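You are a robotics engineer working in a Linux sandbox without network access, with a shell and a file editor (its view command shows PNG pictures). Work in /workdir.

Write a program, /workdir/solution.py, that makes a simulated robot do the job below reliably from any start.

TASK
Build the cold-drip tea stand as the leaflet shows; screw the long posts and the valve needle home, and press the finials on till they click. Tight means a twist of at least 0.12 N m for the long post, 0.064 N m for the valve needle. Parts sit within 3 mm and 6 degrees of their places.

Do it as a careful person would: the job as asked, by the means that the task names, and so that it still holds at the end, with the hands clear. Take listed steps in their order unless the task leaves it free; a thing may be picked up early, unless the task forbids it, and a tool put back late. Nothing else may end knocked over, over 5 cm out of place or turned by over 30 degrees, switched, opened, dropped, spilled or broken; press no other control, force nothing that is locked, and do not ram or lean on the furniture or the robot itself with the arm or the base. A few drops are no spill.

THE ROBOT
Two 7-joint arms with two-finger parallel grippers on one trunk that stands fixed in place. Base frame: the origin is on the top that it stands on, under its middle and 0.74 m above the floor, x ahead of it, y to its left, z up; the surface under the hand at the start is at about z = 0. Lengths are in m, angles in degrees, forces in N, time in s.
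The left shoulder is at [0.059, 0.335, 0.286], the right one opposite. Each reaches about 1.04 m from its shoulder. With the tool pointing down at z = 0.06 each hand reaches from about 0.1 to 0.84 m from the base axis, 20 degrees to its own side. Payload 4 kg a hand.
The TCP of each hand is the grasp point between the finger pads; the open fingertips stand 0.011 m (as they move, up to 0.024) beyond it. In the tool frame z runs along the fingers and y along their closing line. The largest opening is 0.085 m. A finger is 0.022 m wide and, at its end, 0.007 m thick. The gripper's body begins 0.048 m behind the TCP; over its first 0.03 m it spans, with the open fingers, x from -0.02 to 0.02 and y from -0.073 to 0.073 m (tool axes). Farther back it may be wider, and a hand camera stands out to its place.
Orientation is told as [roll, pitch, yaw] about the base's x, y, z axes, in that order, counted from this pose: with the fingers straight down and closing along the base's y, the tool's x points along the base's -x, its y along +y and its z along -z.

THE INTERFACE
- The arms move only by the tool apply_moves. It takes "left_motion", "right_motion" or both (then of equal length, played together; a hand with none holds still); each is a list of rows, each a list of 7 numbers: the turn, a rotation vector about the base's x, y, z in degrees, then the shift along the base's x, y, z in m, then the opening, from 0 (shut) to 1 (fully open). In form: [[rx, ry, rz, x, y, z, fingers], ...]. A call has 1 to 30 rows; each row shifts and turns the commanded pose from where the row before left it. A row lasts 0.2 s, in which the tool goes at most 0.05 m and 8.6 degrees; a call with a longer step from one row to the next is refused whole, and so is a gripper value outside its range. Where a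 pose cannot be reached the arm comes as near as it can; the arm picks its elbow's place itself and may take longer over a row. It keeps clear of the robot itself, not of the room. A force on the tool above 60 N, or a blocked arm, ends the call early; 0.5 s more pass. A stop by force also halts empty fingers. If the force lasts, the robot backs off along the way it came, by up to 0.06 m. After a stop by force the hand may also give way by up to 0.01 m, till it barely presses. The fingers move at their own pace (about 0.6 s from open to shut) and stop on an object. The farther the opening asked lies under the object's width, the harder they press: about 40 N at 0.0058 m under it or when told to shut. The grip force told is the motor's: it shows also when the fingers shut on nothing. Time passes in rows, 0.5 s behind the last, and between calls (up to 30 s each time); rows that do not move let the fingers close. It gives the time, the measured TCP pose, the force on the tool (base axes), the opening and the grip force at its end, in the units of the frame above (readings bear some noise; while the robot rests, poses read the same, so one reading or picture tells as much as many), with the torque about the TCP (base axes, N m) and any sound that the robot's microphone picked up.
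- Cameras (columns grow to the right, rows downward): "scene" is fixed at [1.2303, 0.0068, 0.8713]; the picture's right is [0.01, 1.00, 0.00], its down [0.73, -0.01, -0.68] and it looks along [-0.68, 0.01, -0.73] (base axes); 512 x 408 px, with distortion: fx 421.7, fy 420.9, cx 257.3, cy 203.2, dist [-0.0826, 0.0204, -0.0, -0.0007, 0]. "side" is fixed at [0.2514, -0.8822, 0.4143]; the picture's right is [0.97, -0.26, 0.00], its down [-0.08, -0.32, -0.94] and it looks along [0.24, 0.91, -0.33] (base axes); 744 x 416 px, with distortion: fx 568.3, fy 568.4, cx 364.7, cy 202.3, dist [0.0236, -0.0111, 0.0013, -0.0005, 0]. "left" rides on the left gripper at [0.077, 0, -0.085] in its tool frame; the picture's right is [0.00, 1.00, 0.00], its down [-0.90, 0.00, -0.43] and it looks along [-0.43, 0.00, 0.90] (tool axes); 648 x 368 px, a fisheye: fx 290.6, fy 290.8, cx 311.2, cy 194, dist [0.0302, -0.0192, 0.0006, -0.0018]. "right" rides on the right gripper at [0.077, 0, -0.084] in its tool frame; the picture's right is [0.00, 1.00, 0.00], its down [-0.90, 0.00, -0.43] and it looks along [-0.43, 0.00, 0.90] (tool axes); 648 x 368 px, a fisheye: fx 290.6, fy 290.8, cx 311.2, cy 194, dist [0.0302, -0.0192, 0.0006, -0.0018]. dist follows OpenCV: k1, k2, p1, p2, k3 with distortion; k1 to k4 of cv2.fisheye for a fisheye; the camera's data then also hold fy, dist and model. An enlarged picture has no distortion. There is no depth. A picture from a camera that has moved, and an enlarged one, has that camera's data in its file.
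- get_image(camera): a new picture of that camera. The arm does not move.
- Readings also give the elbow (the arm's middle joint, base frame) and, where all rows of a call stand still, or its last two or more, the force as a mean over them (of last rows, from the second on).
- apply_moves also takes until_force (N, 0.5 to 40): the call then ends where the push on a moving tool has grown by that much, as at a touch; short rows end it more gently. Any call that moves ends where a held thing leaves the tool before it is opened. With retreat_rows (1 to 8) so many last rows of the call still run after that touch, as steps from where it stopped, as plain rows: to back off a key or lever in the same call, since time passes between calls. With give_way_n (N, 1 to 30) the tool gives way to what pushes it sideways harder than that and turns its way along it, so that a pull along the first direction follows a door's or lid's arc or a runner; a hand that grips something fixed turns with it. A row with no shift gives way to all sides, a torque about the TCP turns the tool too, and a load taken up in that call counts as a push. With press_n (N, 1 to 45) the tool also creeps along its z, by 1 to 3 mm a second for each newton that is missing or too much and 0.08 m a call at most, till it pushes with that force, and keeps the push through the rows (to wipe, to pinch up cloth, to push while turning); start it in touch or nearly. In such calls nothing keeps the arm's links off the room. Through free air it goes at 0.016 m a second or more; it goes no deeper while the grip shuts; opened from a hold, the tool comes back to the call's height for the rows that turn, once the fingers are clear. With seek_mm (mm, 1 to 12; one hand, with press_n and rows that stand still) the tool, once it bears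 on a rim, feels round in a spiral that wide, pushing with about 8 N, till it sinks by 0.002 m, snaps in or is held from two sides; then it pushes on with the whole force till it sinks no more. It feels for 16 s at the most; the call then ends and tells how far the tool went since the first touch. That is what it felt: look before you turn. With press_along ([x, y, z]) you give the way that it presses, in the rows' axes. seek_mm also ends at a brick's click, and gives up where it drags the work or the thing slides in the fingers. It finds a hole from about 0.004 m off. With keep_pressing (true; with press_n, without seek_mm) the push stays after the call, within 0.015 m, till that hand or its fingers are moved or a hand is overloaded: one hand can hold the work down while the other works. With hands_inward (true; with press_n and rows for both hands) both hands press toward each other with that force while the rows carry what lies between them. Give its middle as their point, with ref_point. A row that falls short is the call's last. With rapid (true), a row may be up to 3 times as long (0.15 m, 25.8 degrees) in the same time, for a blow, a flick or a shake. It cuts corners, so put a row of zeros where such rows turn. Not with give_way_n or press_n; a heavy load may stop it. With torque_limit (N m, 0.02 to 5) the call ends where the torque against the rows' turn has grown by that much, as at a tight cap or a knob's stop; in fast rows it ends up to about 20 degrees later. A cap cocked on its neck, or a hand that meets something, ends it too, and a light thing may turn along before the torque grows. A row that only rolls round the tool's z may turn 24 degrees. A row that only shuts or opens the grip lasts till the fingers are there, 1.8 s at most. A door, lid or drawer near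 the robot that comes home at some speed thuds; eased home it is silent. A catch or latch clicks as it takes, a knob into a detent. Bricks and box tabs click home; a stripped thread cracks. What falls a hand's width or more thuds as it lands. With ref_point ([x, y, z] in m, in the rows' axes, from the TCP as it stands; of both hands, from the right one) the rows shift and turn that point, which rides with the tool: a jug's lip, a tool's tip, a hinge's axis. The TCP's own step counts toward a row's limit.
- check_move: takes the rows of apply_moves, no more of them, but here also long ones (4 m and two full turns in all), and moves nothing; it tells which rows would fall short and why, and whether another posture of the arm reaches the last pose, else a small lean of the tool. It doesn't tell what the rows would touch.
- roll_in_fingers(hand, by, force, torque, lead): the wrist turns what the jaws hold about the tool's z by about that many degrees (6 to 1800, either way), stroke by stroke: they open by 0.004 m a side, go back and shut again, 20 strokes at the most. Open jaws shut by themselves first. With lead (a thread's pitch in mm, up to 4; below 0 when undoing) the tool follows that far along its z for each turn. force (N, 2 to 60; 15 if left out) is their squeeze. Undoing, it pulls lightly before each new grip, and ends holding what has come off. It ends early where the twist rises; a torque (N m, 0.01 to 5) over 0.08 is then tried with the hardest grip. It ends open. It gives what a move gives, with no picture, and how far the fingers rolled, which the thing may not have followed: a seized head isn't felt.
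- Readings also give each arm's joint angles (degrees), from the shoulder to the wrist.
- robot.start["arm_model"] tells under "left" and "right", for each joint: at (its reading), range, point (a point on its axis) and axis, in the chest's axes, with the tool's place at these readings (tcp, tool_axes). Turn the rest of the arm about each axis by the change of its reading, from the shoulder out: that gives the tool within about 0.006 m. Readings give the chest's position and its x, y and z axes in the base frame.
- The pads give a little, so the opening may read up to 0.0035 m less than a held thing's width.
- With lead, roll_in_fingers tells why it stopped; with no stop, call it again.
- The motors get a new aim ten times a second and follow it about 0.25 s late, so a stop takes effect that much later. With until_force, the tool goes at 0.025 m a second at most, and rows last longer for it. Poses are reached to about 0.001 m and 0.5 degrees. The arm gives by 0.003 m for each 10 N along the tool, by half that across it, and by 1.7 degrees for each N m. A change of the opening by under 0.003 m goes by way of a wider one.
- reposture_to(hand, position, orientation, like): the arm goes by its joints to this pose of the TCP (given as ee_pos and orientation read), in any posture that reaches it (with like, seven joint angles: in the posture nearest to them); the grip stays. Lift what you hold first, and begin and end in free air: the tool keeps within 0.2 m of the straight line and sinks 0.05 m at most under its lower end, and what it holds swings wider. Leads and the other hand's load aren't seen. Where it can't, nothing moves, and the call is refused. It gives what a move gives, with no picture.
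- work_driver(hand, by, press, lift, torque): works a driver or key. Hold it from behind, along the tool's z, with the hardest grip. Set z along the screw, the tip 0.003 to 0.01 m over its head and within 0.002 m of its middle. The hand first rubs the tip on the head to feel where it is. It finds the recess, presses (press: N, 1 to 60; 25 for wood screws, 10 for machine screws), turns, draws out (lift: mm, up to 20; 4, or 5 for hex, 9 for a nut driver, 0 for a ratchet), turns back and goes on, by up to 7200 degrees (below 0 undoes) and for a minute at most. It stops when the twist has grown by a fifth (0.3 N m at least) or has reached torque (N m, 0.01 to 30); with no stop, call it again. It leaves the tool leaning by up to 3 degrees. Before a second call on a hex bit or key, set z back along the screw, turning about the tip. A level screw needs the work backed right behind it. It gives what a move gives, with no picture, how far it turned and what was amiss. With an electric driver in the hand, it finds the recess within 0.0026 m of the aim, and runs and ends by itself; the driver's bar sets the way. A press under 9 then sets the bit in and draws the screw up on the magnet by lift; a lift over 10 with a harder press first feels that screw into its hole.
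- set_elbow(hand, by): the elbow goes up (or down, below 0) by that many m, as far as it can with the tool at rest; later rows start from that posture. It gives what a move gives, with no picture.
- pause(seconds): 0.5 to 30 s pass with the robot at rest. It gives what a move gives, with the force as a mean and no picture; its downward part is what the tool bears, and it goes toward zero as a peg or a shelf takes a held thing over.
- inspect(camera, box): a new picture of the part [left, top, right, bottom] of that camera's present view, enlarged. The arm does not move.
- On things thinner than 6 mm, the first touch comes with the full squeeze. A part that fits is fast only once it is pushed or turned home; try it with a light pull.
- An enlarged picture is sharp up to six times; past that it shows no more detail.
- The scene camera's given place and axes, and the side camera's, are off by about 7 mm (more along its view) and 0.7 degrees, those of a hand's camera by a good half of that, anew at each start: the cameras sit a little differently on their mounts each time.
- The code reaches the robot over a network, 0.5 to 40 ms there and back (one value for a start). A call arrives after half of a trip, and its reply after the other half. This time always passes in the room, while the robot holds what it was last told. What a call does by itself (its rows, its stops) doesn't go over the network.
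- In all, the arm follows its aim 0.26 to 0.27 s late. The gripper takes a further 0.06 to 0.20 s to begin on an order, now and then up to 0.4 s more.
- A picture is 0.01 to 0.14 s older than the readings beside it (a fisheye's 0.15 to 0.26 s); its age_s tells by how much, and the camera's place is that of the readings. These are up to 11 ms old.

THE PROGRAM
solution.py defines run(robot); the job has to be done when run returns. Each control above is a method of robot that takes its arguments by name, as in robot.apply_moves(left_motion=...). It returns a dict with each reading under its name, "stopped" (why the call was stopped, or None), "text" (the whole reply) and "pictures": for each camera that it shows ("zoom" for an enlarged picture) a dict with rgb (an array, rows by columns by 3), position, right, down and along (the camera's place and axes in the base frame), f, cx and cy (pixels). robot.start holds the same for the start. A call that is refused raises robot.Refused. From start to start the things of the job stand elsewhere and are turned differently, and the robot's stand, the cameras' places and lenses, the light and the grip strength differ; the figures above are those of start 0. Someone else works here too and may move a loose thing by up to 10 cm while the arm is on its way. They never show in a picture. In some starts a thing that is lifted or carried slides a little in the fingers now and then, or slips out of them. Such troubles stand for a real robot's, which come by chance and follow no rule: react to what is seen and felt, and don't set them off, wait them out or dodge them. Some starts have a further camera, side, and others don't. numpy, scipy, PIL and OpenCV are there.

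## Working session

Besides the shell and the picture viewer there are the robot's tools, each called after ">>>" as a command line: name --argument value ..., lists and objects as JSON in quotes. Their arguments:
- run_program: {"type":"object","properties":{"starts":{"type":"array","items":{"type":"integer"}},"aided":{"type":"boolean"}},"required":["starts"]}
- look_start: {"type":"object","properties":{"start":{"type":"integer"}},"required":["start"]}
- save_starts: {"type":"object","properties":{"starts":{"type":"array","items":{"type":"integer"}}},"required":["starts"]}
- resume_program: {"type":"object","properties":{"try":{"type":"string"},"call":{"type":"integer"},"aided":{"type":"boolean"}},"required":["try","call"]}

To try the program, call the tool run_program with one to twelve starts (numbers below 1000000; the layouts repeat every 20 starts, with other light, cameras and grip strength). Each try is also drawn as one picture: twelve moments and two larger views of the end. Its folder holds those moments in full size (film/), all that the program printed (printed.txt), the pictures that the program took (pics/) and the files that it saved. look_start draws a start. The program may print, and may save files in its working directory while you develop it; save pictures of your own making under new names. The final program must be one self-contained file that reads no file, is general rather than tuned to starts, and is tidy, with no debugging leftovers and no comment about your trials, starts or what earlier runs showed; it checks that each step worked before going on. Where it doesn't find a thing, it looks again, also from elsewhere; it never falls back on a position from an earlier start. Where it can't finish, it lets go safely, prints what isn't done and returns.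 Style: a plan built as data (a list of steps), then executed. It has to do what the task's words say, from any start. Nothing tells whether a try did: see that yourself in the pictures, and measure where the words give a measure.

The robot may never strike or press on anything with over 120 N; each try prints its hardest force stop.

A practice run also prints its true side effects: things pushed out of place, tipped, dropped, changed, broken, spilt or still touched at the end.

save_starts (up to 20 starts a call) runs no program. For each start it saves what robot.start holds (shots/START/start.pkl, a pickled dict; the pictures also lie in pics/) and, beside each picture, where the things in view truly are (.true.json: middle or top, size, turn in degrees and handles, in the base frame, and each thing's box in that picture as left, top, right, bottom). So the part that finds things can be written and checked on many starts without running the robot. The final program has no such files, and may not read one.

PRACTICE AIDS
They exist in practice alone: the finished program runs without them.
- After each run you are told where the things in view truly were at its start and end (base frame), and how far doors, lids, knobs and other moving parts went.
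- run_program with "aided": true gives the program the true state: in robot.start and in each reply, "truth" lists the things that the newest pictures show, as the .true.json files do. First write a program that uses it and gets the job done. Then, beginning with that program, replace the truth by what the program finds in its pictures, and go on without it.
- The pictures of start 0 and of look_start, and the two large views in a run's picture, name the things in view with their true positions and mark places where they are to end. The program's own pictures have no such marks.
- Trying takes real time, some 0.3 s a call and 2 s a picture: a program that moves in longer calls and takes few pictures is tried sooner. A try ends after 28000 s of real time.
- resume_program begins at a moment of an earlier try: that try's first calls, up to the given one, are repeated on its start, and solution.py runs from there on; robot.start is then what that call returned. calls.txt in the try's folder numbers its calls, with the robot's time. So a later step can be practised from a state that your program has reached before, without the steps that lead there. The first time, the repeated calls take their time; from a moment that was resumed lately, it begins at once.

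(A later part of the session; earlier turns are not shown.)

```bash
cd /workdir && cat src/m8_handle.py
```

```text
# ---------------------------------------------------------------- handling parts

UPRIGHT_TILTS = (0, 10, -10, 20, -20, 30, -30)
STEEP_TILTS = (40, -40, 50, -50, 60, -60, 70, -70)
LYING_TILTS = (50, -50, 70, -70, 90, -90, 110, -110, 135, -135)
SET_DOWN_RISE = 0.04
SLIDE_MARGIN = 0.022
GRASP_SLACK = 2 * MM  # how far a real grasp may differ from the planned one


def ways_to_lie(part):
    """The axes with which the part may be set down, each with the hand's leans from the part's axis."""
    lying = [(turn("y", tilt), LYING_TILTS) for tilt in (90, -90) if part.tilt > 45]
    return [(np.eye(4), UPRIGHT_TILTS + STEEP_TILTS), *lying]


def hovers(tool, rise):
    """Poses above a seat, (cost, pose); those aside from it let the camera see past the held part."""
    back = -unit(tool[:3, 0] * [1, 1, 0])
    return [(cost, moved(tool, UP * rise + back * aside)) for cost, aside in ((0, 0.04), (0.5, 0.02), (1.2, 0))]


def upright(place, position):
    """The pose at that position, turned the least so that its z is vertical."""
    lean = unit(np.cross(place[:3, 2], UP)) * np.radians(angle(place[:3, 2], UP))
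    return nudged(place, np.r_[position - place[:3, 3], lean])


def spun(targets, name):
    """The targets, (cost, pose), in all turns about the vertical that make no difference to the part."""
    return [(cost, place @ turn("z", spin)) for cost, place in targets
            for spin in range(0, 360, 360 if place[2, 2] < 0.9 else 180 if name in OBLONG else 15)]


class Handler(Bench):
    """Picks parts up, carries them and sets them down."""

    def placings(self, arm, room, part, held, targets, rise):
        """Yields (cost, (tool pose, hover pose)) with which the arm could put the part on one of the targets."""
        hands = np.concatenate([tool_cloud(part.width), tool_cloud(part.width + 0.012)])
        loaded = tool_cloud(part.width, part.shape, held) + [0, 0, 0, 3 * MM]
        tools = [(cost, place @ inverse(held)) for cost, place in targets]
        tools = [(cost + arm.model.strain(tool) + min(arm.model.strain(moved(tool, UP * STANDOFF)), 4) / 2, tool)
                 for cost, tool in tools]
        options = [(cost + extra + arm.model.strain(hover), (tool, hover))
                   for cost, tool in tools if cost < np.inf for extra, hover in hovers(tool, rise)]
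        return cheapest(options, lambda o: room.crowding([o[0], moved(o[0], UP * rise / 2)], hands),
                        lambda o: room.crowding([moved(o[0], UP * rise), o[1]], loaded))

    def way_to_place(self, arm, room, joints, start, part, held, targets, rise, accept=None):
        """The way on which the arm can carry the part from start to above a target, and the tool's pose there."""
        cloud = tool_cloud(part.width, part.shape, held)
        best = itertools.islice(self.placings(arm, room, part, held, targets, rise), 24)
        best = sorted(best, key=lambda b: b[0] + np.linalg.norm(turn_between(start, b[1][0])) / 300)
        for _, (tool, hover) in best[:10]:
            route = room.route(arm.model, joints, start, hover, cloud, column(tool, rise), accept)
            if route:
                return route[0], tool
        return None

    def way_for_load(self, arm, targets, rise):
        """The same for what the arm holds now."""
        return self.way_to_place(arm, self.room(arm, slack=GRASP_SLACK), arm.joints, arm.aim, arm.load, arm.held,
                                 targets, rise, arm.can_follow)

    def choose_grasp(self, parts, tilts, targets, rise):
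        """The best (arm, part, grasp) for taking one of the parts to one of the targets, or None."""
        rooms = {(arm, part): self.room(arm, without=part) for arm in self.arms for part in parts}
        options, placing_costs, dead_ends = [], {}, Counter()
        for part in parts if targets else ():
            for cost, grasp in grasps(part, tilts, targets[0][1][2, :3], self.table):
                options += [(cost + arm.model.strain(grasp.tool) + arm.model.strain(moved(grasp.tool, UP * STANDOFF))
                             + np.linalg.norm(turn_between(arm.aim, grasp.tool)) / 300 + 0.3 * arm.is_home(),
                             (arm, part, grasp))
                            for arm in self.arms]

        def picking(option):
            arm, part, grasp = option
            cloud, poses = tool_cloud(grasp.opening), column(grasp.tool, STANDOFF)
            if dead_ends[arm, grasp.tilt] > 3:
                return np.inf
            if min(part.shape.gap(apply(inverse(part.pose) @ p, cloud[:, :3])).min() for p in poses) < 0:
                return np.inf
            return rooms[arm, part].crowding(poses, cloud)

        def placing(option):
            arm, part, grasp = option
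            key = (arm, grasp.tilt, *np.round(grasp.held[:3, 3] / 0.002))
            if key not in placing_costs:
                best = self.placings(arm, rooms[arm, part], part, grasp.held, targets, rise)
                placing_costs[key] = next(best, (np.inf,))[0]
            return placing_costs[key]

        def leads_there(arm, part, grasp, joints, start):
            above, down = moved(grasp.tool, UP * STANDOFF), column(grasp.tool, STANDOFF)
            route = self.room(arm).route(arm.model, joints, start, above, tool_cloud(grasp.opening), down + down[::-1])
            return route and self.way_to_place(arm, rooms[arm, part], route[1], above, part, grasp.held, targets, rise)

        for _, (arm, part, grasp) in itertools.islice(cheapest(options, placing, picking), 24):
            if leads_there(arm, part, grasp, arm.joints, arm.aim):
                return arm, part, grasp
            if not arm.is_home() and leads_there(arm, part, grasp, arm.HOME_JOINTS, arm.home):
                return arm, part, replace(grasp, from_home=True)
            dead_ends[arm, grasp.tilt] += 1
        return None

    def take_hold(self, arm, part, grasp):
        """Closes the fingers on the part; returns False where a closer look calls for another grasp."""
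        self.make_way_for(arm)
        if grasp.from_home:
            self.park(arm)
        arm.opening, spin = grasp.opening, inverse(part.pose) @ grasp.place
        if not self.move(arm, moved(grasp.tool, UP * STANDOFF), column(grasp.tool, STANDOFF)):
            self.park(arm)
            raise Trouble("there is no way to it")
        if not self.confirm(arm, part):
            return False
        tool = part.pose @ spin @ inverse(grasp.held)
        if self.room(arm, without=part).crowding(column(tool, STANDOFF), tool_cloud(grasp.opening)) == np.inf:
            return False
        arm.clicked = False
        if arm.home_in(moved(tool, UP * 0.04), tool) and arm.tool[2, 3] > tool[2, 3] + 2.5 * MM:
            self.back_off(arm, part)
            raise Trouble("the fingers met something")
        if not arm.grip(part):
            arm.rise_to(tool[2, 3] + STANDOFF)
            part.known = False
            raise Trouble("the fingers did not close on it")
        arm.held = inverse(arm.tool) @ part.pose @ spin
        arm.held[1, 3] -= apply(arm.held, part.waist)[1]
        return True

    def back_off(self, arm, part):
        """After the fingers met something on their way to the part: notes a low peg, and finds all near it anew."""
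        for side in (-1, 1):
            tip = apply(arm.tool, [0, side * (arm.width / 2 + 4 * MM), fingertip(arm.width)])
            if tip[2] < MAT_TOP + 0.016:
                self.fixtures.append(Thing("peg", shift(*tip) @ shift(z=-0.012), margin=0.0))
        arm.rise_to(arm.aim[2, 3] + STANDOFF)
        self.park(arm)
        for thing in self.near(part, 0.2):
            thing.lose()
        self.take_stock()

    def pick(self, arm, part, grasp):
        """Takes the part and lifts it; returns False where a closer look calls for another grasp."""
        if not self.take_hold(arm, part, grasp):
            return False
        if part.name == "shelf" and 1.5 * MAT_TOP < part.pose[2, 3] < 3 * MAT_TOP:
            self.fixtures.append(Thing("rails", moved(part.pose, -UP * 0.01), part.shape, margin=0.0))
        elif part.name == "long post" and part.tilt < 10 and part.pose[2, 3] < 2 * MAT_TOP:
            self.fixtures.append(Thing("peg", part.pose))
        clear = moved(arm.aim, UP * (0.012 + max(MAT_TOP - apply(part.pose, part.shape.hull)[:, 2].min(), 0)))
        inward = self.room_inward(arm, clear)
        arm.travel(glide(arm.aim, clear, 0.004)
                   + glide_through([clear, moved(clear, inward), moved(arm.aim, inward + UP * STANDOFF)], 0.02))
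        return True

    def room_inward(self, arm, start):
        """A shift that takes the load in from the table's edge, as far as it is free to rise from there."""
        room, cloud = self.room(arm), arm.cloud()
        way, length = self.table.off_the_brink(arm.load.middle[:2])

        def is_free(offset):
            poses = column(moved(start, offset), STANDOFF)[::-1]
            return (room.crowding(poses, cloud + [0, 0, 0, 4 * MM]) < np.inf and arm.model.trace(arm.joints, poses)
                    and room.crowding(column(poses[-1], 0.2), cloud + [0, 0, 0, 0.018]) < np.inf)

        return [np.zeros(3), *itertools.takewhile(is_free, np.outer(np.arange(0.01, length, 0.01), way))][-1]

    def hover(self, arm, targets, rise):
        """Carries the load near one of the targets and measures it there; returns that target and the picture."""
        shape = arm.load.shape
        for _ in range(2):
            held, way = arm.held, self.way_for_load(arm, targets, rise)
            if not way:
                self.park(arm)
                way = self.way_for_load(arm, targets, rise)
            if not way:
                raise Trouble("there is no way to its place")
            arm.travel(way[0])
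            target = way[1] @ held
            view = arm.look(apply(target, shape.middle) + UP * rise / 2, max(0.11, shape.reach + 0.02))
            self.measure_load(arm, view)
            if distance(held, arm.held) < 0.005 and angle(held[:3, 2], arm.held[:3, 2]) < 5:
                break
        return target, view

    def measure_load(self, arm, view):
        """Measures how the load sits in the fingers, where it may have slid down or swung."""
        shape, believed, across = arm.load.shape, arm.tool @ arm.held, arm.tool[:3, 1]
        pads = arm.tool @ shift(z=fingertip(arm.width) - 0.012)
        whole = edges_in_view(view, shape, believed).distinct_length().sum() + 0.04

        def trial(swing, slide, doubt):
            """The best fit after that swing and up to that slide, and how much speaks for it."""
            start = moved(pads @ turn("y", swing) @ inverse(pads) @ believed, -UP * slide / 2)
            start = best_shift(shape, [view], start, (UP * slide / 0.036, across / 8), 0.018)
            fit = fit_pose(shape, [view], start, [1, 1, 2 if slide else 1, 0.7, 3 if swing else 1, 0.5],
                           pads, spreads=(2, 1.5, 1, 0.6, 0.4))
            aside = apply(fit.place - start, arm.load.waist)[:2]
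            return fit.evidence / whole - doubt - np.sum((aside / 0.006) ** 2), fit

        trials = [trial(0, 0, 0)]
        if trials[0][0] < 0.35:
            trials += [trial(0, 0.012, 0.08), trial(0, 0.036, 0.1)]
        if max(merit for merit, _ in trials) < 0.22 and shape.reach > 0.02:
            trials += [trial(swing * way, 0.036, 0.2) for swing in (6, 12, 19, 27, 36, 46, 58) for way in (1, -1)]
        _, fit = max(trials, key=lambda trial: trial[0])
        if fit.quality > 0.45:
            arm.held = inverse(arm.tool) @ fit.place

    def set_down(self, arm, targets):
        """Sets the load down on one of the targets on the mat."""
        part = arm.load
        target, _ = self.hover(arm, targets, SET_DOWN_RISE)
        tool = target @ inverse(arm.held)
        arm.creep(moved(tool, UP * SET_DOWN_RISE))
        part.pose = settled(part.shape, moved(target, self.lower(arm, tool) - tool[:3, 3]), MAT_TOP)
        part.known = part.stands_plainly

    def lower(self, arm, tool):
        """Lowers the load till it rests, about where the hand is at that pose; returns where the hand let go."""
        weight = max(-arm.force[2], 0)
        if not arm.creep(moved(tool, UP * 0.008)):
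            arm.creep(moved(tool, -UP * 0.012), force=weight + 3, step=0.002)
        position = arm.tool[:3, 3]
        arm.let_go()
        arm.rise_to(position[2] + STANDOFF)
        return position

    def put_back(self, arm):
        """Sets the load down on the mat in whatever way its grasp allows, or else where it was taken from."""
        part, above = arm.load, moved(arm.gripped_at, UP * STANDOFF)
        for lie, _ in ways_to_lie(part):
            spots = spun(self.free_spots(part, lie), part.name)
            if self.way_for_load(arm, spots, SET_DOWN_RISE):
                return self.set_down(arm, spots)
        if distance(arm.aim, arm.gripped_at) > STANDOFF and not self.move(arm, above):
            raise Trouble("there is no place to set it down")
        part.pose, part.known = arm.gripped_at @ arm.held, False
        self.lower(arm, arm.gripped_at)

    def reposition(self, part):
        """Moves the part to where it is easier to take; if it has proved to be hemmed in, a neighbour instead."""
        neighbours = self.near(part, 0.09)[1:] if part.hemmed_in else []
        part.hemmed_in = not any(self.move_part(each) for each in (part, *neighbours))
        if part.hemmed_in:
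            for arm in self.arms:
                self.park(arm)
            part.known = False
            raise Trouble("no hand can take it")

    def move_part(self, part):
        """Sets the part down in the middle of the mat: upright, or else on its side, ready to be stood up.

        Returns whether there is a grasp for that.
        """
        room = self.room(self.arms[0], without=part)

        def can_be_raised(place):
            if distance(place, part.pose) < 0.04 and angle(place[:3, 2], part.pose[:3, 2]) < 25:
                return False
            return any(min(arm.model.strain(grasp.tool) + arm.model.strain(moved(grasp.tool, UP * STANDOFF))
                           for arm in self.arms) < 3
                       and room.crowding(column(grasp.tool, STANDOFF), tool_cloud(grasp.opening) + [0, 0, 0, MM]) < 9
                       for _, grasp in grasps(Thing(part.name, place), (50, -50, 60), UP, self.table))

        for lie, tilts in ways_to_lie(part):
            spots = spun(self.free_spots(part, lie, None if lie[2, 2] > 0.9 else can_be_raised), part.name)
            choice = self.choose_grasp([part], tilts, spots, SET_DOWN_RISE)
            if choice:
                if self.pick(*choice):
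                    self.set_down(choice[0], spots)
                return True
        return False

    def slide_way(self, part, effort):
        """The best place to slide the part to, by the effort of working there, and the parts that lie in its way."""
        hull, others = part.shape.hull, [thing for thing in self.things() if thing is not part]
        cloud = np.c_[hull, np.full(len(hull), SLIDE_MARGIN)]
        under = at_height(cells(hull.min(0)[:2], hull.max(0)[:2], 0.004), 0.0)

        def in_the_way(goal):
            return [t for t in others if Room([t]).crowding(glide(part.pose, goal, 0.015), cloud) == np.inf]

        def blocked(goal):
            swept = np.array([apply(p, under)[..., :2] for p in glide(part.pose, goal, 0.03)])
            return 0 if np.all(self.table.is_bare(swept) | (self.table.inset(swept) < 0.01)) else np.inf

        def clearing(goal):
            return sum(0.3 if thing in self.loose else np.inf for thing in in_the_way(goal))

        goals = [moved(part.pose, [*offset, 0]) for offset in cells((-0.3, -0.3), (0.3, 0.3), 0.015).reshape(-1, 2)]
        goals = [goal for goal in goals if self.table.inset(apply(goal, hull)[:, :2]).min() > 0]
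        options = [(effort(goal) + 2 * distance(goal, part.pose), goal) for goal in goals]
        for _, goal in cheapest(options, blocked, clearing):
            return goal, in_the_way(goal)
        raise Trouble("there is no room to slide it")

    def slide(self, part, effort):
        """Slides the plinth over the mat, by its ring, to where the effort is low; or first clears its way."""
        goal, blockers = self.slide_way(part, effort)
        if blockers:
            self.kept_free = [Thing(part.name, p, margin=SLIDE_MARGIN) for p in glide(part.pose, goal)]
            if blockers[0].known:
                return self.reposition(blockers[0])
            return self.study(blockers[0])
        choices = (self.choose_grasp([part], (tilt, -tilt), [(0.0, goal)], SET_DOWN_RISE) for tilt in (0, 5, 10))
        choice = next(filter(None, choices), None)
        if not choice:
            raise Trouble("no hand can take it")
        if self.take_hold(*choice):
            arm, offset = choice[0], (goal - part.pose)[:3, 3]
            arm.creep(moved(arm.tool, UP * MM), moved(arm.tool, offset + UP * MM), force=15)
            offset = (arm.tool - arm.gripped_at)[:3, 3] * [1, 1, 0]
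            part.pose = moved(part.pose, offset)
            self.lower(arm, moved(arm.gripped_at, offset))
```

```bash
cd /workdir && cat src/m9_build.py
```

```text
# ---------------------------------------------------------------- building

@dataclass(frozen=True)
class Step:
    """One part and how it is fitted; lengths are in mm, from the middle of the plinth's foot."""
    part: str
    on: str = None  # the part that gives it its place
    x: float = 0  # where its foot ends: along the plinth
    z: float = 0  # and above it
    rise: float = 20  # how far above that it is clear of the stand
    depth: float = 0  # how far it slides on or in
    thread: float = 0  # how far it is then screwed in, at 1 mm a turn
    twist: float = 0  # the twist (N m) that it is screwed to
    click: bool = False
    play: bool = False  # whether it can be nudged sideways in its seat

    @property
    def seat(self):
        return shift(self.x * MM, 0, self.z * MM)


SIDES = (POST_X, -POST_X)
PLAN = [
    Step("plinth"),
    *(Step("long post", "plinth", x, 16, rise=25, depth=7, thread=4, twist=0.17) for x in SIDES),
    Step("coaster", "plinth", 0, 16, rise=20, depth=3, play=True),
    Step("beaker", "coaster", 0, 28, rise=18, play=True),
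    Step("shelf", "long post", 0, 116, rise=34, depth=20),
    Step("dripper", "shelf", 0, 102, rise=46, depth=24, play=True),
    Step("strainer", "dripper", 0, 116, rise=50, depth=36, play=True),
    Step("spreader", "strainer", 0, 155, rise=22, depth=6, play=True),
    *(Step("short post", "long post", x, 126, rise=25, depth=10) for x in SIDES),
    Step("shelf", "short post", 0, 196, rise=32, depth=17),
    *(Step("finial", "short post", x, 206, rise=22, depth=7, click=True) for x in SIDES),
    Step("tank", "shelf", 0, 197, rise=42, depth=9, play=True),
    Step("needle", "tank", 0, 210, rise=77, depth=10, thread=3, twist=0.09, play=True),
    Step("lid", "tank", 0, 266, rise=46, depth=6, play=True),
]
FRAME = ("plinth", "long post", "shelf", "short post")
ATTEMPTS = 7
STROKE, WRIST_RANGE = 208, 140
LOOSE, OVER_SEAT, SEATED, THREADED, FAST = range(5)


@dataclass
class Job:
    """How far a step has come."""
    step: Step
    stage: int = LOOSE
    arm: Arm = None
    part: Thing = None
    misses: int = 0  # insertions that failed with the present grasp
    turned: float = 0
    stand_checked: bool = False

    @property
    def in_hand(self):
        return bool(self.arm and self.arm.load)


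class Builder(Handler):
    """Carries out the steps of the plan."""

    def __init__(self, robot):
        super().__init__(robot)
        self.done, self.job = [], None

    def carry_out(self, step):
        """Does one step, trying again where something goes wrong; returns whether it is done."""
        self.job = Job(step)
        for _ in range(ATTEMPTS):
            try:
                if not self.loose:
                    self.get_bearings([each.part for each in PLAN])
                self.free_hands(self.job)
                part = self.fit(self.job) if step.on else self.lay_plinth()
            except Trouble as trouble:
                print(f"{step.part}: {trouble}")
            else:
                self.loose.remove(part)
                self.built.append(Thing(step.part, part.pose, margin=0.0))
                self.done.append(step)
                return True
        return False

    def free_hands(self, job):
        """Sets down a part that is held in a way that is of no use."""
        for arm in self.arms:
            if arm.load and (arm is not job.arm or job.misses > 1 and job.step.part != "needle"):
                job.stage, job.arm = LOOSE, None
                self.put_back(arm)

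    def finish(self):
        """Lets go of what is still held and takes both hands clear."""
        for arm in sorted(self.arms, key=lambda arm: not arm.load):
            try:
                if arm.load and self.job.stage >= SEATED:
                    arm.let_go()
                    arm.rise_to(arm.aim[2, 3] + STANDOFF)
                elif arm.load:
                    self.put_back(arm)
                self.park(arm)
            except Trouble as trouble:
                print(f"{arm.hand} hand: {trouble}")

    def lay_plinth(self):
        """Sees to it that the plinth lies where the stand can be built on it."""
        def effort(place):
            """How hard it is to reach the screws of a stand at that place."""
            tools = [place @ s.seat @ shift(z=SHAPES[s.part].height + 0.015) @ DOWN for s in PLAN if s.thread]
            return max(min(arm.model.strain(tool) for arm in self.arms) for tool in tools)

        for _ in range(8):
            plinth, = self.candidates("plinth")
            if effort(plinth.pose) > 1.1:
                self.slide(plinth, effort)
                continue
            self.kept_free = []
            plinth.known = any([self.calibrate_on(arm, plinth, NEAR_STATIONS)
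                                for arm in sorted(self.arms, key=Arm.is_home)])
            if plinth.known:
                return plinth
        raise Trouble("it does not lie within reach")

    def fit(self, job):
        """Takes a step on from where it stands; returns the fitted part."""
        step = job.step
        if job.stage == LOOSE and job.part and not job.part.score:
            self.look_for_lost(job)
        if job.stage == LOOSE and not job.in_hand:
            self.fetch(job)
        if job.stage < SEATED and job.in_hand:
            self.insert(job)
        if job.stage < FAST and (step.thread or step.click):
            if not job.in_hand or step.thread and angle(job.arm.tool[:3, 2], -UP) > 4:
                self.check_fit(job)
                self.grip_from_above(job)
            if step.thread:
                self.screw_home(job)
            else:
                self.click_home(job)
        self.check_fit(job)
        return job.part

    def look_for_lost(self, job):
        """Looks over the table for the part; if it is not there, it may have fallen onto its seat."""
        self.take_stock()
        for part in self.loose:
            if part.name == job.step.part and not part.score:
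                job.arm, job.part, job.stage = min(self.arms, key=Arm.is_home), part, OVER_SEAT

    def seats(self, step):
        """The poses in which the step's part may be put on the stand."""
        return spun([(0.0, moved(self.built[0].pose @ step.seat, UP * step.thread * MM))], step.part)

    def fetch(self, job):
        """Takes the step's part in a hand that can fit it, setting it down another way first where need be."""
        step, job.misses, job.turned = job.step, 0, 0
        seats, rise = self.seats(step), (step.rise + step.thread) * MM
        tilts = UPRIGHT_TILTS + STEEP_TILTS * (step.part == "needle")
        for _ in range(8):
            parts = self.candidates(step.part)
            parts = [job.part] if job.part in parts else parts
            choice = ((step.thread and self.choose_grasp(parts, (0,), seats, rise))
                      or self.choose_grasp(parts, tilts, seats, rise))
            if not choice:
                job.arm = None
                self.reposition(parts[0])
                continue
            job.arm, job.part, _ = choice
            if self.pick(*choice):
                return
        raise Trouble("no grasp suits it")

    def grip_from_above(self, job):
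        """Takes hold of the part where it sits, with the hand upright."""
        choice = self.choose_grasp([job.part], (0,), self.seats(job.step), job.step.rise * MM)
        if not choice or not self.take_hold(*choice):
            raise Trouble("no hand gets hold of it from above")
        job.arm, job.stage = choice[0], max(job.stage, SEATED)

    def fit_built(self, things, views, screens, sigma, reach=0.0, yaw=0.0):
        """Lays some of the built parts on the pictures; the fit's place tells how they have to be moved."""
        frame = self.built[0].pose
        shape = Assembly([(t.shape, inverse(frame) @ t.pose) for t in things])
        screens = screens + [(t.shape, t.pose) for t in self.built if t not in things and reach < 0.05]
        place = frame @ turn("z", yaw)
        if reach:
            place = best_shift(shape, views, place, np.eye(3), reach, screens, steps=max(8, int(reach / 0.005)))
        fit = fit_pose(shape, views, place, sigma, screens=screens,
                       spreads=[s for s in (3, 2, 1.5, 1, 0.6, 0.4) if s < 1.6 * sigma[0]])
        return fit._replace(place=standing([*fit.place[:2, 3], MAT_TOP], heading(fit.place)) @ inverse(frame))

    def search_built(self, things, views, screens, reach, yaw):
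        """The same where they may have been shifted by up to reach and turned by up to yaw."""
        fits = (self.fit_built(things, views, screens, [3, 3, 0.3, 0, 0, 3], reach, degrees)
                for degrees in range(-yaw, yaw + 1, 5))
        return max(fits, key=lambda fit: fit.evidence)

    def move_stand(self, motion):
        for thing in self.built:
            thing.pose = motion @ thing.pose

    def measure_stand(self, job, view, screens):
        """Brings the place of all that is built up to date, and looks for it anew if it is not seen there."""
        frame = [t for t in self.built if t.name in FRAME]
        fit = self.fit_built(frame, [view], screens, [1.5, 1.5, 0.3, 0, 0, 0.4])
        if fit.quality < 0.7:
            wider = self.search_built(frame, [view], screens, 0.02, 10)
            fit = wider if wider.quality > max(fit.quality + 0.15, 0.55) else fit
        if fit.quality > 0.4:
            self.move_stand(fit.place)
        elif not job.stand_checked:
            job.stand_checked = True
            views = self.views(job.arm, self.built[0].middle, 0.25, [(0.5, 0), (0.5, 80)], job.arm.azimuth)
            if views:
                fit = self.search_built(self.built, views, [], 0.12, 30)
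                if fit.quality > 0.5:
                    self.move_stand(fit.place)
            raise Trouble("the stand was not seen in its place")

    def measure_seat(self, job, view, place):
        """Where the job's part, now at place, has to go; measured on the parts that it goes on."""
        step, screens = job.step, [(job.part.shape, place)]
        self.measure_stand(job, view, screens)
        plinth, offsets = self.built[0].pose, []
        hosts = [(thing, done) for thing, done in zip(self.built[1:], self.done[1:])
                 if thing.name == step.on and (done.x == step.x or step.part == "shelf")]
        for thing, done in hosts[-2 if step.part == "shelf" else -1:]:
            motion, quality, _ = self.fit_built([thing], [view], screens, [0.7, 0.7, 0.2, 0, 0, 0.2])
            offsets.append(((motion if quality > 0.35 else np.eye(4)) @ thing.pose - plinth @ done.seat)[:3, 3])
        offset = np.mean(offsets, 0) * [1, 1, 0] if offsets else 0
        return moved(plinth @ step.seat, offset + UP * step.thread * MM * (job.stage < FAST))

    def insert(self, job):
        """Puts the load on its seat, or on the start of its thread, and keeps hold of it."""
        arm, step, rise = job.arm, job.step, job.step.rise * MM
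        job.misses += 1
        _, view = self.hover(arm, self.seats(step), rise)
        place = arm.tool @ arm.held
        seat = self.measure_seat(job, view, place)
        if step.part == "shelf":
            target = seat @ turn("z", 180 * (seat[:3, 0] @ place[:3, 0] < 0))
        else:
            target = upright(place, seat[:3, 3])
        tool = target @ inverse(arm.held)
        arm.creep(moved(tool, UP * rise))
        job.stage, job.part.pose, arm.aim = OVER_SEAT, target, arm.tool
        if not arm.home_in(moved(tool, UP * (step.depth + 5) * MM), moved(tool, -UP * 0.004), step=0.002):
            arm.creep(moved(tool, -UP * 0.008), step=0.002)

        def within(millimetres):
            return (step.click and arm.clicked) or arm.tool[2, 3] - tool[2, 3] < millimetres * MM

        allowed = np.clip(0.3 * step.depth, 2, 3) if step.depth else 6
        if not within(allowed):
            arm.press(8)
        if not within(allowed) and arm.press(10, seek_mm=4):
            allowed = max(allowed, min(step.depth - 2, 5))
        if not within(allowed):
            arm.rise_to(tool[2, 3] + rise)
            raise Trouble("it does not go in")
        if step.play:
            arm.centre_load((seat + self.built[0].pose)[:3, 3] / 2)
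        job.stage, job.misses = SEATED, 0

    def room_to_turn(self, arm, part, centred):
        """The least and the most degrees by which the hand can turn from the pose centred."""
        room, cloud = self.room(arm, without=part), tool_cloud(part.width + 0.012)

        def free(degrees):
            return room.crowding([centred @ turn("z", degrees)], cloud) < np.inf

        return [max(itertools.takewhile(free, range(0, 300 * way, 8 * way)), key=abs, default=0) for way in (-1, 1)]

    def screw_home(self, job):
        """Turns the part stroke by stroke, pressing it down, till it stops twice in a row at the step's twist."""
        arm, step = job.arm, job.step
        foot = (arm.tool @ arm.held)[:3, 3]
        centred = upright(arm.tool @ DOWN, [*foot[:2], arm.tool[2, 3]]) @ DOWN
        least, most = self.room_to_turn(arm, job.part, centred)
        job.stage, at, stopped, limit = THREADED, 0, False, job.turned + (step.thread + 2) * 360
        while job.turned < limit:
            middle = at - arm.roll
            low, high = max(least, middle - WRIST_RANGE), min(most, middle + WRIST_RANGE)
            span = min(high - low, STROKE)
            if span < 40:
                raise Trouble("there is no room to turn it")
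            first = np.clip(middle - span / 2, low, high - span)
            arm.let_go()
            turns = np.linspace(at, first, int(abs(at - first) / 22) + 2)[1:]
            arm.travel([centred @ turn("z", degrees) for degrees in turns], rapid=True)
            if not arm.grip(job.part):
                raise Trouble("the fingers did not close on it")
            force = np.clip(10 + 8 * (job.turned / 360 - step.thread - 0.5), 10, 24)
            degrees, tight = arm.twist(span, 3 if stopped else 8, force, step.twist)
            at, job.turned = first + degrees, job.turned + degrees
            if tight and stopped and degrees < 30:
                if job.turned < 360:
                    raise Trouble("it jams")
                job.stage = FAST
                return
            stopped = tight
        raise Trouble("it does not get tight")

    def click_home(self, job):
        """Presses the part harder and harder till it has clicked; if none is heard, tries it with a light pull."""
        arm = job.arm
        for force in (12, 25, 40):
            if not arm.clicked:
                arm.press(force)
        if not arm.clicked:
            arm.press(1)
            if not arm.creep(moved(arm.aim, UP * job.step.rise * MM), force=6, step=0.002):
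                job.stage, job.misses = OVER_SEAT, 2
                raise Trouble("it does not click")
        job.stage = FAST

    def check_fit(self, job):
        """Takes the hand away and looks whether the part sits in its place; where in doubt, from more sides."""
        arm, step, part, shape = job.arm, job.step, job.part, job.part.shape
        if arm.load:
            arm.let_go()
        part.pose, part.score = self.seats(step)[0][1], 1.0
        top = apply(part.pose, UP * shape.height)
        arm.rise_to(top[2] + 0.07)
        views = self.views(arm, top, 0.11, [(0.16, 0)], arm.azimuth) or [arm.look(top, 0.11)]
        seat, screens = self.measure_seat(job, views[0], part.pose), [(t.shape, t.pose) for t in self.built]

        def sits(place):
            screwed_in = np.clip(seat[2, 3] - place[2, 3], 0, step.thread * MM * (job.stage == THREADED))
            return distance(moved(place, UP * screwed_in), seat) < 3 * MM and angle(place[:3, 2], UP) < 6

        fit = fit_pose(shape, views, seat, [2, 2, 1, 3, 3, 1], screens=screens)
        if job.stage < SEATED or certainty(shape, views, fit) < SURE or not sits(fit.place):
            views += self.views(arm, top, 0.11, [(0.2, 70), (0.2, -70)], arm.azimuth)
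            raised = moved(seat, UP * max(step.depth, 3) * MM / 2)
            starts = [seat, moved(seat, UP * step.depth * MM),
                      *(tipped(shape, raised, axis, lean) for axis in "xy" for lean in (12, -12))]
            fit = max((fit_pose(shape, views, start, [3, 3, 3, 6, 6, 2], screens=screens) for start in starts),
                      key=lambda fit: fit.quality + 0.15 * sits(fit.place))
        sure = certainty(shape, views, fit)
        fitted = sure > SURE and sits(fit.place)
        felt = {SEATED: 0.25 < sure <= SURE, THREADED: sure > 0.25, FAST: True}.get(job.stage)
        if fitted or felt:
            part.pose = moved(seat, (fit.place - seat)[:3, 3] * [1, 1, 0] * fitted)
            return
        job.stage, part.pose, part.known = LOOSE, fit.place, True
        if sure <= SURE:
            part.lose()
        raise Trouble("it does not sit right" if part.known else "it is not in its place")


def run(robot):
    builder = Builder(robot)
    for number, step in enumerate(PLAN):
        if not builder.carry_out(step):
            print("Not done:", ", ".join(each.part for each in PLAN[number:]))
            break
    else:
        print("The stand is built.")
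    builder.finish()
```

```bash
cd /workdir && cat dev/harness.py dev/drops.py lg.sh dev/sv.py dev/ck.py; ls runs | grep ^023; ls runs/023_start240
```

```text
import pickle, time, traceback, resource, builtins
np.set_printoptions(precision=4, suppress=True, linewidth=200)
LOG = open("log.txt", "w", buffering=1)
TEXT = open("texts.txt", "w", buffering=1)
STATE = dict(clock=0.0, truth=[], n=0, depth=0)
def log(*a):
    print(f"[{STATE['n']:4d} {STATE['clock']:6.1f}]" + "  " * STATE["depth"], *a, file=LOG)
def say(*a):
    builtins.print(f"[{STATE['n']}]", *a); log("SAY", *a)
    STATE["said"] = STATE.get("said", 0) + 1
    if STATE["said"] > int(CFG.get("TROUBLES", 99)): raise RuntimeError("enough trouble")
def P(p):
    if p is None: return "None"
    return f"({p[0,3]*1000:.1f},{p[1,3]*1000:.1f},{p[2,3]*1000:.1f} z=({p[0,2]:.3f},{p[1,2]:.3f},{p[2,2]:.3f}) h{heading(p):.1f})"
def brief(x):
    if isinstance(x, Arm): return x.hand
    if isinstance(x, Thing): return f"{x.name}{P(x.pose)}s{x.score:.2f}"
    if isinstance(x, Step): return f"{x.part}@{x.x},{x.z}"
    if isinstance(x, Job): return f"job(st{x.stage} m{x.misses} t{x.turned:.0f})"
    if isinstance(x, Grasp): return f"Grasp(t{x.tilt} o{x.opening*1000:.0f} held{P(x.held)})"
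    if isinstance(x, View): return f"view{getattr(x,'n','?')}"
    if isinstance(x, np.ndarray): return P(x) if x.shape == (4, 4) else str(x.round(4)) if x.size < 8 else "array"
    if isinstance(x, (list, tuple)): return "[" + ",".join(brief(y) for y in x) + "]" if len(x) < 5 else f"list{len(x)}"
    if isinstance(x, float): return f"{x:.3f}"
    if callable(x) or isinstance(x, (Shape, Camera, Room)): return "."
    return str(x)[:60]
class Logged:
    def __init__(s, robot):
        s._r = robot; s.start = robot.start; s.Refused = robot.Refused
    def __getattr__(s, name):
        f = getattr(s._r, name)
        def call(**kw):
            try: r = f(**kw)
            except Exception as e:
                STATE["n"] = s._r._n - 1; log("!!", name, repr(e)[:300]); raise
            STATE["n"] = s._r._n - 1; STATE["clock"] = r.get("clock", STATE["clock"])
            if r.get("truth"): STATE["truth"] = r["truth"]
            if name == "check_move":
                if "fall short" in r["text"]: log("check_move:", r["text"][:300].replace("\n", " | "))
                return r
            if name == "inspect": return r
            if STATE["clock"] > float(CFG.get("CLOCK", 1e9)): raise RuntimeError("out of time")
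            if r["stopped"] or "press_n" in kw: print(STATE["n"], r["text"], "\n", file=TEXT)
            hands = [kw["hand"]] if "hand" in kw else [h for h in HANDS if h + "_motion" in kw]
            opts = {k: (round(v, 3) if isinstance(v, float) else v) for k, v in kw.items() if "motion" not in k and k not in ("hand", "position", "orientation", "like", "press_along")}
            for h in hands:
                rows = np.array(kw.get(h + "_motion", [[0] * 7]))
                log(f"{name[:5]} {h[0].upper()} n{len(rows)} d{(rows[:,3:6].sum(0)*1000).round(1)}", opts or "", "->", (np.array(r[h + "_ee_pos"]) * 1000).round(1), np.array(r[h + "_orientation"]).round(1),
                    f"w{r[h+'_grip_width']*1000:.1f} g{r[h+'_gripper_force']:.0f} F{np.array(r[h+'_force']).round(1)} Tz{r[h+'_torque'][2]:.2f}", "STOP " + r["stopped"] if r["stopped"] else "")
            known = ("left joints allow", "right joints allow", "clock", "left_", "right_", "chest", "stopped", "pictures", "truth", "text")
            extra = {k: v for k, v in r.items() if not k.startswith(known)}
            lines = [l for l in r["text"].split("\n") if l.strip() and not l.startswith(known)]
            if extra or lines: log("    extra", extra, lines)
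            return r
        return call
def traced(cls, name, after=None, enter=False):
    f = getattr(cls, name) if isinstance(cls, type) else cls[name]
    def g(*a, **kw):
        args = " ".join(brief(x) for x in (a[1:] if isinstance(cls, type) else a))
        if enter: log(">", name, args)
        t = time.process_time(); STATE["depth"] += 1
        try: r = f(*a, **kw)
        except Trouble as e:
            STATE["depth"] -= 1; log("<", name, "TROUBLE", e); raise
        STATE["depth"] -= 1
        log("<", name, "" if enter else args, "=", brief(r), f"cpu{time.process_time()-t:.1f}")
        if after: after(r, *a)
        return r
    setattr(cls, name, g) if isinstance(cls, type) else cls.__setitem__(name, g)
VIEWS = open("views.pkl", "wb")
_look = Arm.look
def look(s, point, radius):
    v = _look(s, point, radius); v.n = STATE["n"]
    pickle.dump(dict(n=v.n, hand=s.hand, tool=s.tool, width=s.width, mount=s.camera.mount, mat=s.camera.mat_colour, given=v.given, f=v.focal, c=v.centre,
                     load=s.load and s.load.name, held=s.held, truth=STATE["truth"], things=[(t.name, t.pose) for t in BUILDER[0].things() if t.name in SHAPES],
                     built=len(BUILDER[0].built)), VIEWS); VIEWS.flush()
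    log("look", s.hand, (np.array(point) * 1000).round(), f"r{radius*1000:.0f} dist{np.linalg.norm(v.eye-point)*1000:.0f} f{v.focal:.0f}")
    return v
Arm.look = look
def near_truth(point, reach=0.03):
    T = STATE["truth"]; T = T["things"] if isinstance(T, dict) else T
    for t in T:
        d = np.array(t["centre"]) - point
        if np.linalg.norm(d) < reach: log("      truth", t["name"], (d * 1000).round(1), "yaw", t.get("yaw"), "tilt", t.get("tilt"), "z", t.get("foot_top_z"))
def stock(r, b, *a):
    for t in b.loose: log("   ", brief(t), f"tilt{t.tilt:.0f}")
BUILDER = []
for _n in ("get_bearings", "fetch", "pick", "insert", "screw_home", "reposition", "set_down", "carry_out", "park", "finish", "lay_plinth", "put_back", "grip_from_above", "click_home", "slide"):
    if _n == "park": continue
    if hasattr(Builder, _n): traced(Builder, _n, enter=True)
traced(Builder, "take_stock", stock, enter=True)
traced(Builder, "study", lambda r, b, part: (log("      found", brief(part), f"tilt{part.tilt:.0f}"), near_truth(part.middle)), enter=True)
traced(Builder, "confirm", lambda r, b, arm, part: near_truth(part.middle))
traced(Builder, "measure_load", lambda r, b, arm, *a: (log("      held", P(arm.held)), near_truth(apply(arm.tool @ arm.held, arm.load.shape.middle))))
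traced(Builder, "check_fit", lambda r, b, job: near_truth(job.part.middle, 0.012), enter=True)
for _n in ("choose_grasp", "measure_stand", "measure_seat", "calibrate_on", "hover", "room_to_turn", "slide_way"):
    traced(Builder, _n)
traced(globals(), "calibrate", lambda r, cam, *a: (log("      mount", (cam.mount[:3, 3] * 1000).round(2), turn_between(np.eye(4), cam.mount).round(2)), r is not None and near_truth(apply(r, SHAPES["plinth"].middle))))
traced(Arm, "twist")
_fit_pose = fit_pose
def fit_pose(shape, views, start, *a, **kw):
    r = _fit_pose(shape, views, start, *a, **kw)
    if sys._getframe(1).f_code.co_name != "refine":
        who = sys._getframe(1).f_code.co_name; who = sys._getframe(2).f_code.co_name if who == "fit_built" else who
        log("fit", who, f"q{r[1]:.2f} d", ((r[0] - start)[:3, 3] * 1000).round(1), "rot", turn_between(start, r[0]).round(1))
    return r
import sys
class Saver(pickle.Pickler):
    def persistent_id(s, o):
        if isinstance(o, Logged): return ("robot",)
        if isinstance(o, View): return ("view",)
        if isinstance(o, type) and globals().get(o.__name__) is o and o.__module__ == Builder.__module__: return ("class", o.__name__)
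        if isinstance(o, Shape):
            for k, v in SHAPES.items():
                if v is o: return ("shape", k)
class Loader(pickle.Unpickler):
    def persistent_load(s, i):
        return None if i[0] == "view" else s.robot if i[0] == "robot" else globals()[i[1]] if i[0] == "class" else SHAPES[i[1]]
_carry_out = Builder.carry_out
def carry_out(s, step):
    k = PLAN.index(step)
    if k < len(s.done): return True
    if k >= int(CFG.get("STOP", 99)): return False
    ok = _carry_out(s, step)
    if ok:
        with open(f"ck{k+1:02d}_{STATE['n']}.pkl", "wb") as f: Saver(f).dump(s.__dict__)
    return ok
Builder.carry_out = carry_out
_init = Builder.__init__
def init(s, robot):
    BUILDER.append(s)
    if "RESUME" in CFG:
        L = Loader(open("/workdir/" + CFG["RESUME"], "rb")); L.robot = robot; s.__dict__.update(L.load()); s.done = PLAN[:len(s.done)]
        if "after_resume" in globals(): after_resume(s, robot)
    else: _init(s, robot)
Builder.__init__ = init
_run = run
def run(robot):
    global print
    print = lambda *a, **kw: builtins.print(*a, **kw) if "file" in kw else say(*a)
    t = time.process_time()
    try: _run(Logged(robot))
    except Exception:
        log(traceback.format_exc()); builtins.print(traceback.format_exc()[-900:])
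    builtins.print(f"clock {STATE['clock']:.0f} calls {STATE['n']} cpu {time.process_time()-t:.0f} mem {resource.getrusage(0).ru_maxrss//1024}")
# dev only: lets go of a part on its way, to try the recovery
DROP = dict(rng=None, at=None, done=set())
_hover0 = Builder.hover
def hover_d(s, arm, targets, rise):
    if DROP["rng"] is None:
        seed = int(abs(sum(arm.robot.start["left_joint angles"])) * 10 + arm.robot.start["pictures"]["scene"]["rgb"][::7, ::7].sum())
        DROP["rng"] = rng = np.random.default_rng(seed)
        odds = {"plinth": 0, "tank": 0, "needle": 0.7, "lid": 0.45, "long post": 0.14, "shelf": 0.16, "short post": 0.12, "finial": 0.12}
        DROP["steps"] = {k: rng.uniform(float(CFG.get("FROM", 0.15)), 1.05) for k, st in enumerate(PLAN) if rng.random() < odds.get(st.part, 0.22)}
        log("DROPS", [(k, PLAN[k].part, round(f, 2)) for k, f in DROP["steps"].items()])
    k = len(s.done)
    if k in DROP["steps"] and k not in DROP["done"] and arm.load.name == PLAN[k].part:
        DROP["done"].add(k); DROP["at"] = DROP["steps"][k]
    return _hover0(s, arm, targets, rise)
Builder.hover = hover_d
_travel0 = Arm.travel
def travel_d(s, path, **o):
    f, DROP["at"] = DROP["at"], None
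    if f is None or not s.load: return _travel0(s, path, **o)
    n = min(max(1, int(f * len(path))), 26)
    path = (list(path) + [path[-1]] * 4)[:n + 2]
    m = s.motion(path)
    for row in m[s.hand + "_motion"][n:]: row[6] = min((s.load.width + 0.02) / WIDEST, 1)
    load, s.load = s.load, None
    s.read(s.call("apply_moves", **m)); s.aim = s.tool
    s.opening = 0.0; s.follow([s.aim] * 2)
    log("DROPPED", load.name, round(f, 2), P(s.tool))
    load.lose(); raise Trouble("it was let fall")
Arm.travel = travel_d
#!/bin/bash
# lg.sh run from to
awk -v a=${2:-0} -v b=${3:-99999} '{n=substr($0,2,4)+0} n>=a && n<=b' runs/$1/log.txt | grep -v 'joints allow a turn about the tool.s z of": \[[-0-9., ]*\]} \["[a-z]* joints allow[^"]*"\]$' | grep -v '> park\|< park\|< pick\|< fetch\|< carry \|< measure_load\|< measure_stand' | sed -e 's/  */ /g' -e 's/stopped in row//; s/: the force on the tool changed by as much as was.*//; s/ cpu0\.[0-9]//; s/ z=(-\?0.000,-\?0.000,1.000)//g' | cut -c1-${W:-190}
# sv.py run n1 n2 ... : views with what the program believed
exec(open('/workdir/dev/lib.py').read())
run=sys.argv[1]; V=run_views(run); ims=[]
for n in sys.argv[2:]:
    v=load_view(run,V[int(n)]); d=v.d
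    items=[(SHAPES[k],p) for k,p in d['things'] if k in GRIPS and not os.environ.get('RAW')]
    if d['load'] and not os.environ.get('RAW'): items.append((SHAPES[d['load']],d['tool']@d['held']))
    im=draw(v,items); cv2.putText(im,n,(5,20),0,.7,(0,255,255),2); ims.append(im)
c=int(os.environ.get('C',3)); grid(ims,c,min(648,1800//c),'/workdir/pics/sv.png')
# load a checkpoint offline: b = ck('runs/X/ckNN_n.pkl')
exec(open('/workdir/dev/fake.py').read().split("if __name__")[0])
def ck(path):
    class L(pickle.Unpickler):
        def persistent_load(s,i): return None if i[0] in('view','robot') else globals()[i[1]] if i[0]=='class' else SHAPES[i[1]]
    d=L(open(path,'rb')).load(); i=int(path.split('start')[1].split('/')[0])%20
    R=Fake(i); b=Dry(R,i); b.__dict__.update(d); b.log=['']
    for a in b.arms:
        a.robot=R; R.K[a.hand]=a.model; R.q[a.hand]=a.joints.copy(); R.cmd[a.hand]=a.aim.copy()
    return b
def explain(room,model,joints,start,goal,cloud,then=(),n=12):
    cruise = CRUISE - min(np.min(cloud[:, :3] @ p[2, :3]) for p in (start, goal))
    ends = [min(room.clearance([p], cloud), default=room.FAR) - 2 * MM for p in (start, goal)]
    print('  route',np.degrees(joints).round(),start[:3,3],start[:3,2],'->',goal[:3,3],goal[:3,2],'ends',np.round(ends,4))
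    for k,(spin,path) in enumerate(itertools.islice(ways(start,goal,cruise),n)):
        post=model.trace(joints,[*path,*then])
        if post is None:
            m=max(j for j in range(len(path)+len(then)) if model.trace(joints,[*path,*then][:j]) is not None)
            print('   ',k,round(spin),'stuck',m,'of',len(path),'+',len(then),np.degrees(([joints]+model.trace(joints,[*path,*then][:m]))[-1]).round()); continue
        points = np.array([apply(p, cloud[:, :3]) for p in [start,*path]]); safe=.015
        for end, gap in zip((points[0], points[-1]), ends): safe = np.minimum(safe, gap + 0.2 * np.linalg.norm(points - end, axis=2))
        bones = np.array([model.bones(j) for j in post[::2] + post[-1:]]); out=[]
        for th in room.things:
            rr=Room([th]); g=[x for _,x in rr.gaps(points,cloud[:,3]+safe)]; gb=[x for _,x in rr.gaps(bones,.055,extra=.04)]
            if g and g[0]<0: out.append(f'{th.name} {g[0]*1000:.1f}')
            if gb and gb[0]<0: out.append(f'bone:{th.name} {gb[0]*1000:.1f}')
        print('   ',k,round(spin),out)
def watch(limit=2,n=12):
    _r=Room.route; cnt=[0]
    def route(s,model,joints,start,goal,cloud,then=(),accept=None):
        r=_r(s,model,joints,start,goal,cloud,then,accept)
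        if not r:
            explain(s,model,joints,start,goal,cloud,then,n); cnt[0]+=1
            if cnt[0]>=limit: sys.exit()
        return r
    Room.route=route
023_start240
023_start241
023_start242
023_start243
023_start245
023_start248
023_start250
023_start252
023_start253
023_start254
023_start256
023_start257
calls.txt
ck01_67.pkl
ck02_118.pkl
ck03_169.pkl
ck04_203.pkl
ck05_223.pkl
ck06_241.pkl
ck07_259.pkl
film
film.png
log.txt
pics
printed.txt
solution.py
texts.txt
views.pkl
```

```bash
cd /workdir && for s in 240 241 243 248 250; do echo "== $s"; grep -n -E "DROP|^[a-z ]+: |Not done" runs/023_start$s/log.txt | cut -c1-200 | tail -12; done
```

```text
== 240
106:[  74  116.1]     DROPS [(7, 'strainer', 0.36), (12, 'finial', 0.85), (15, 'needle', 0.54), (16, 'lid', 0.5)]
493:[ 269  529.5]       DROPPED strainer 0.36 (581.0,346.8,211.8 z=(0.242,-0.235,-0.941) h-45.3)
934:[ 693 1093.0] SAY Not done: strainer, spreader, short post, short post, shelf, finial, finial, tank, needle, lid
== 241
164:[ 144  229.7]     DROPS [(7, 'strainer', 0.79), (8, 'spreader', 0.55)]
525:[ 330  618.2]       DROPPED strainer 0.79 (447.4,44.3,242.9 z=(0.005,0.003,-1.000) h15.0)
1309:[1068 1738.6] SAY Not done: strainer, spreader, short post, short post, shelf, finial, finial, tank, needle, lid
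== 243
106:[  74  117.5]     DROPS [(1, 'long post', 0.73), (2, 'long post', 0.88), (8, 'spreader', 0.87), (15, 'needle', 0.46)]
110:[  77  121.9]       DROPPED long post 0.73 (457.4,112.3,240.3 z=(-0.002,0.005,-1.000) h-84.6)
291:[ 186  335.2]       DROPPED long post 0.88 (309.2,-40.3,147.6 z=(-0.004,-0.001,-1.000) h35.7)
849:[ 525  916.7]       DROPPED spreader 0.87 (379.1,-7.2,237.9 z=(0.001,0.004,-1.000) h51.3)
1289:[ 949 1459.9] SAY Not done: spreader, short post, short post, shelf, finial, finial, tank, needle, lid
== 248
106:[  74  111.1]     DROPS [(1, 'long post', 0.87), (4, 'beaker', 0.77), (5, 'shelf', 0.72), (15, 'needle', 0.96)]
110:[  77  116.4]       DROPPED long post 0.87 (525.6,204.8,178.1 z=(0.002,-0.003,-1.000) h-139.5)
430:[ 258  485.5]       DROPPED beaker 0.77 (476.7,85.5,142.0 z=(-0.000,0.002,-1.000) h55.7)
889:[ 682 1039.3] SAY Not done: beaker, shelf, dripper, strainer, spreader, short post, short post, shelf, finial, finial, tank, needle, lid
== 250
118:[  85  139.0]     DROPS [(4, 'beaker', 0.8), (5, 'shelf', 0.6), (13, 'finial', 0.52), (15, 'needle', 0.92), (16, 'lid', 0.3)]
347:[ 214  440.2]       DROPPED beaker 0.8 (465.3,47.9,143.4 z=(-0.002,0.007,-1.000) h16.1)
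870:[ 696 1095.5] SAY Not done: beaker, shelf, dripper, strainer, spreader, short post, short post, shelf, finial, finial, tank, needle, lid
```

```bash
cd /workdir && W=170 ./lg.sh 023_start240 265 345 | grep -v -E "^\[[ 0-9.]*\] *(apply|look|fit|extra)" | head -70
```

```text
[ 266 525.0] > insert job(st0 m0 t0)
[ 269 529.5] DROPPED strainer 0.36 (581.0,346.8,211.8 z=(0.242,-0.235,-0.941) h-45.3)
[ 269 529.5] < hover TROUBLE it was let fall
[ 269 529.5] < insert TROUBLE it was let fall
[ 269 529.5] SAY strainer: it was let fall
[ 269 529.5] > take_stock 
[ 281 545.4] repos L n1 d[0 0 0] -> [471.2 454.7 392.3] [ 0.1 0.1 -163.2] w0.0 g21 F[0. 0.5 0. ] Tz0.03 
[ 302 573.2] repos R n1 d[0 0 0] -> [ 471.5 -454.7 392.3] [ 0. 0.1 163.2] w84.9 g0 F[ 0.2 -0.2 0.1] Tz-0.01 
[ 331 604.7] < take_stock = None cpu19.7
[ 331 604.7] strainer(792.9,308.9,-0.0 h-0.3)s0.00 tilt0
[ 331 604.7] spreader(674.2,54.3,10.0 h-0.0)s0.82 tilt0
[ 331 604.7] short post(171.8,-101.1,10.0 h-0.0)s0.74 tilt0
[ 331 604.7] short post(420.7,130.8,10.0 h-0.1)s0.64 tilt0
[ 331 604.7] shelf(433.9,-241.7,20.0 h45.0)s0.81 tilt0
[ 331 604.7] finial(130.7,-157.7,0.0 h0.0)s0.77 tilt0
[ 331 604.7] finial(256.6,-179.8,10.0 h0.1)s0.76 tilt0
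[ 331 604.7] tank(658.0,209.1,10.0 h-0.7)s0.68 tilt0
[ 331 604.7] needle(773.5,226.3,10.0 z=(-0.014,0.007,1.000) h0.1)s0.56 tilt1
[ 331 604.7] lid(725.5,386.9,-0.0 h-0.2)s0.51 tilt0
[ 331 604.7] > check_fit job(st1 m1 t0)
[ 334 619.9] < measure_seat job(st1 m1 t0) view334 (485.4,54.0,126.0 h45.0) = (484.8,53.2,126.0 h44.9)
[ 340 627.2] < check_fit TROUBLE it is not in its place
[ 340 627.2] SAY strainer: it is not in its place
[ 340 627.2] > take_stock 
```

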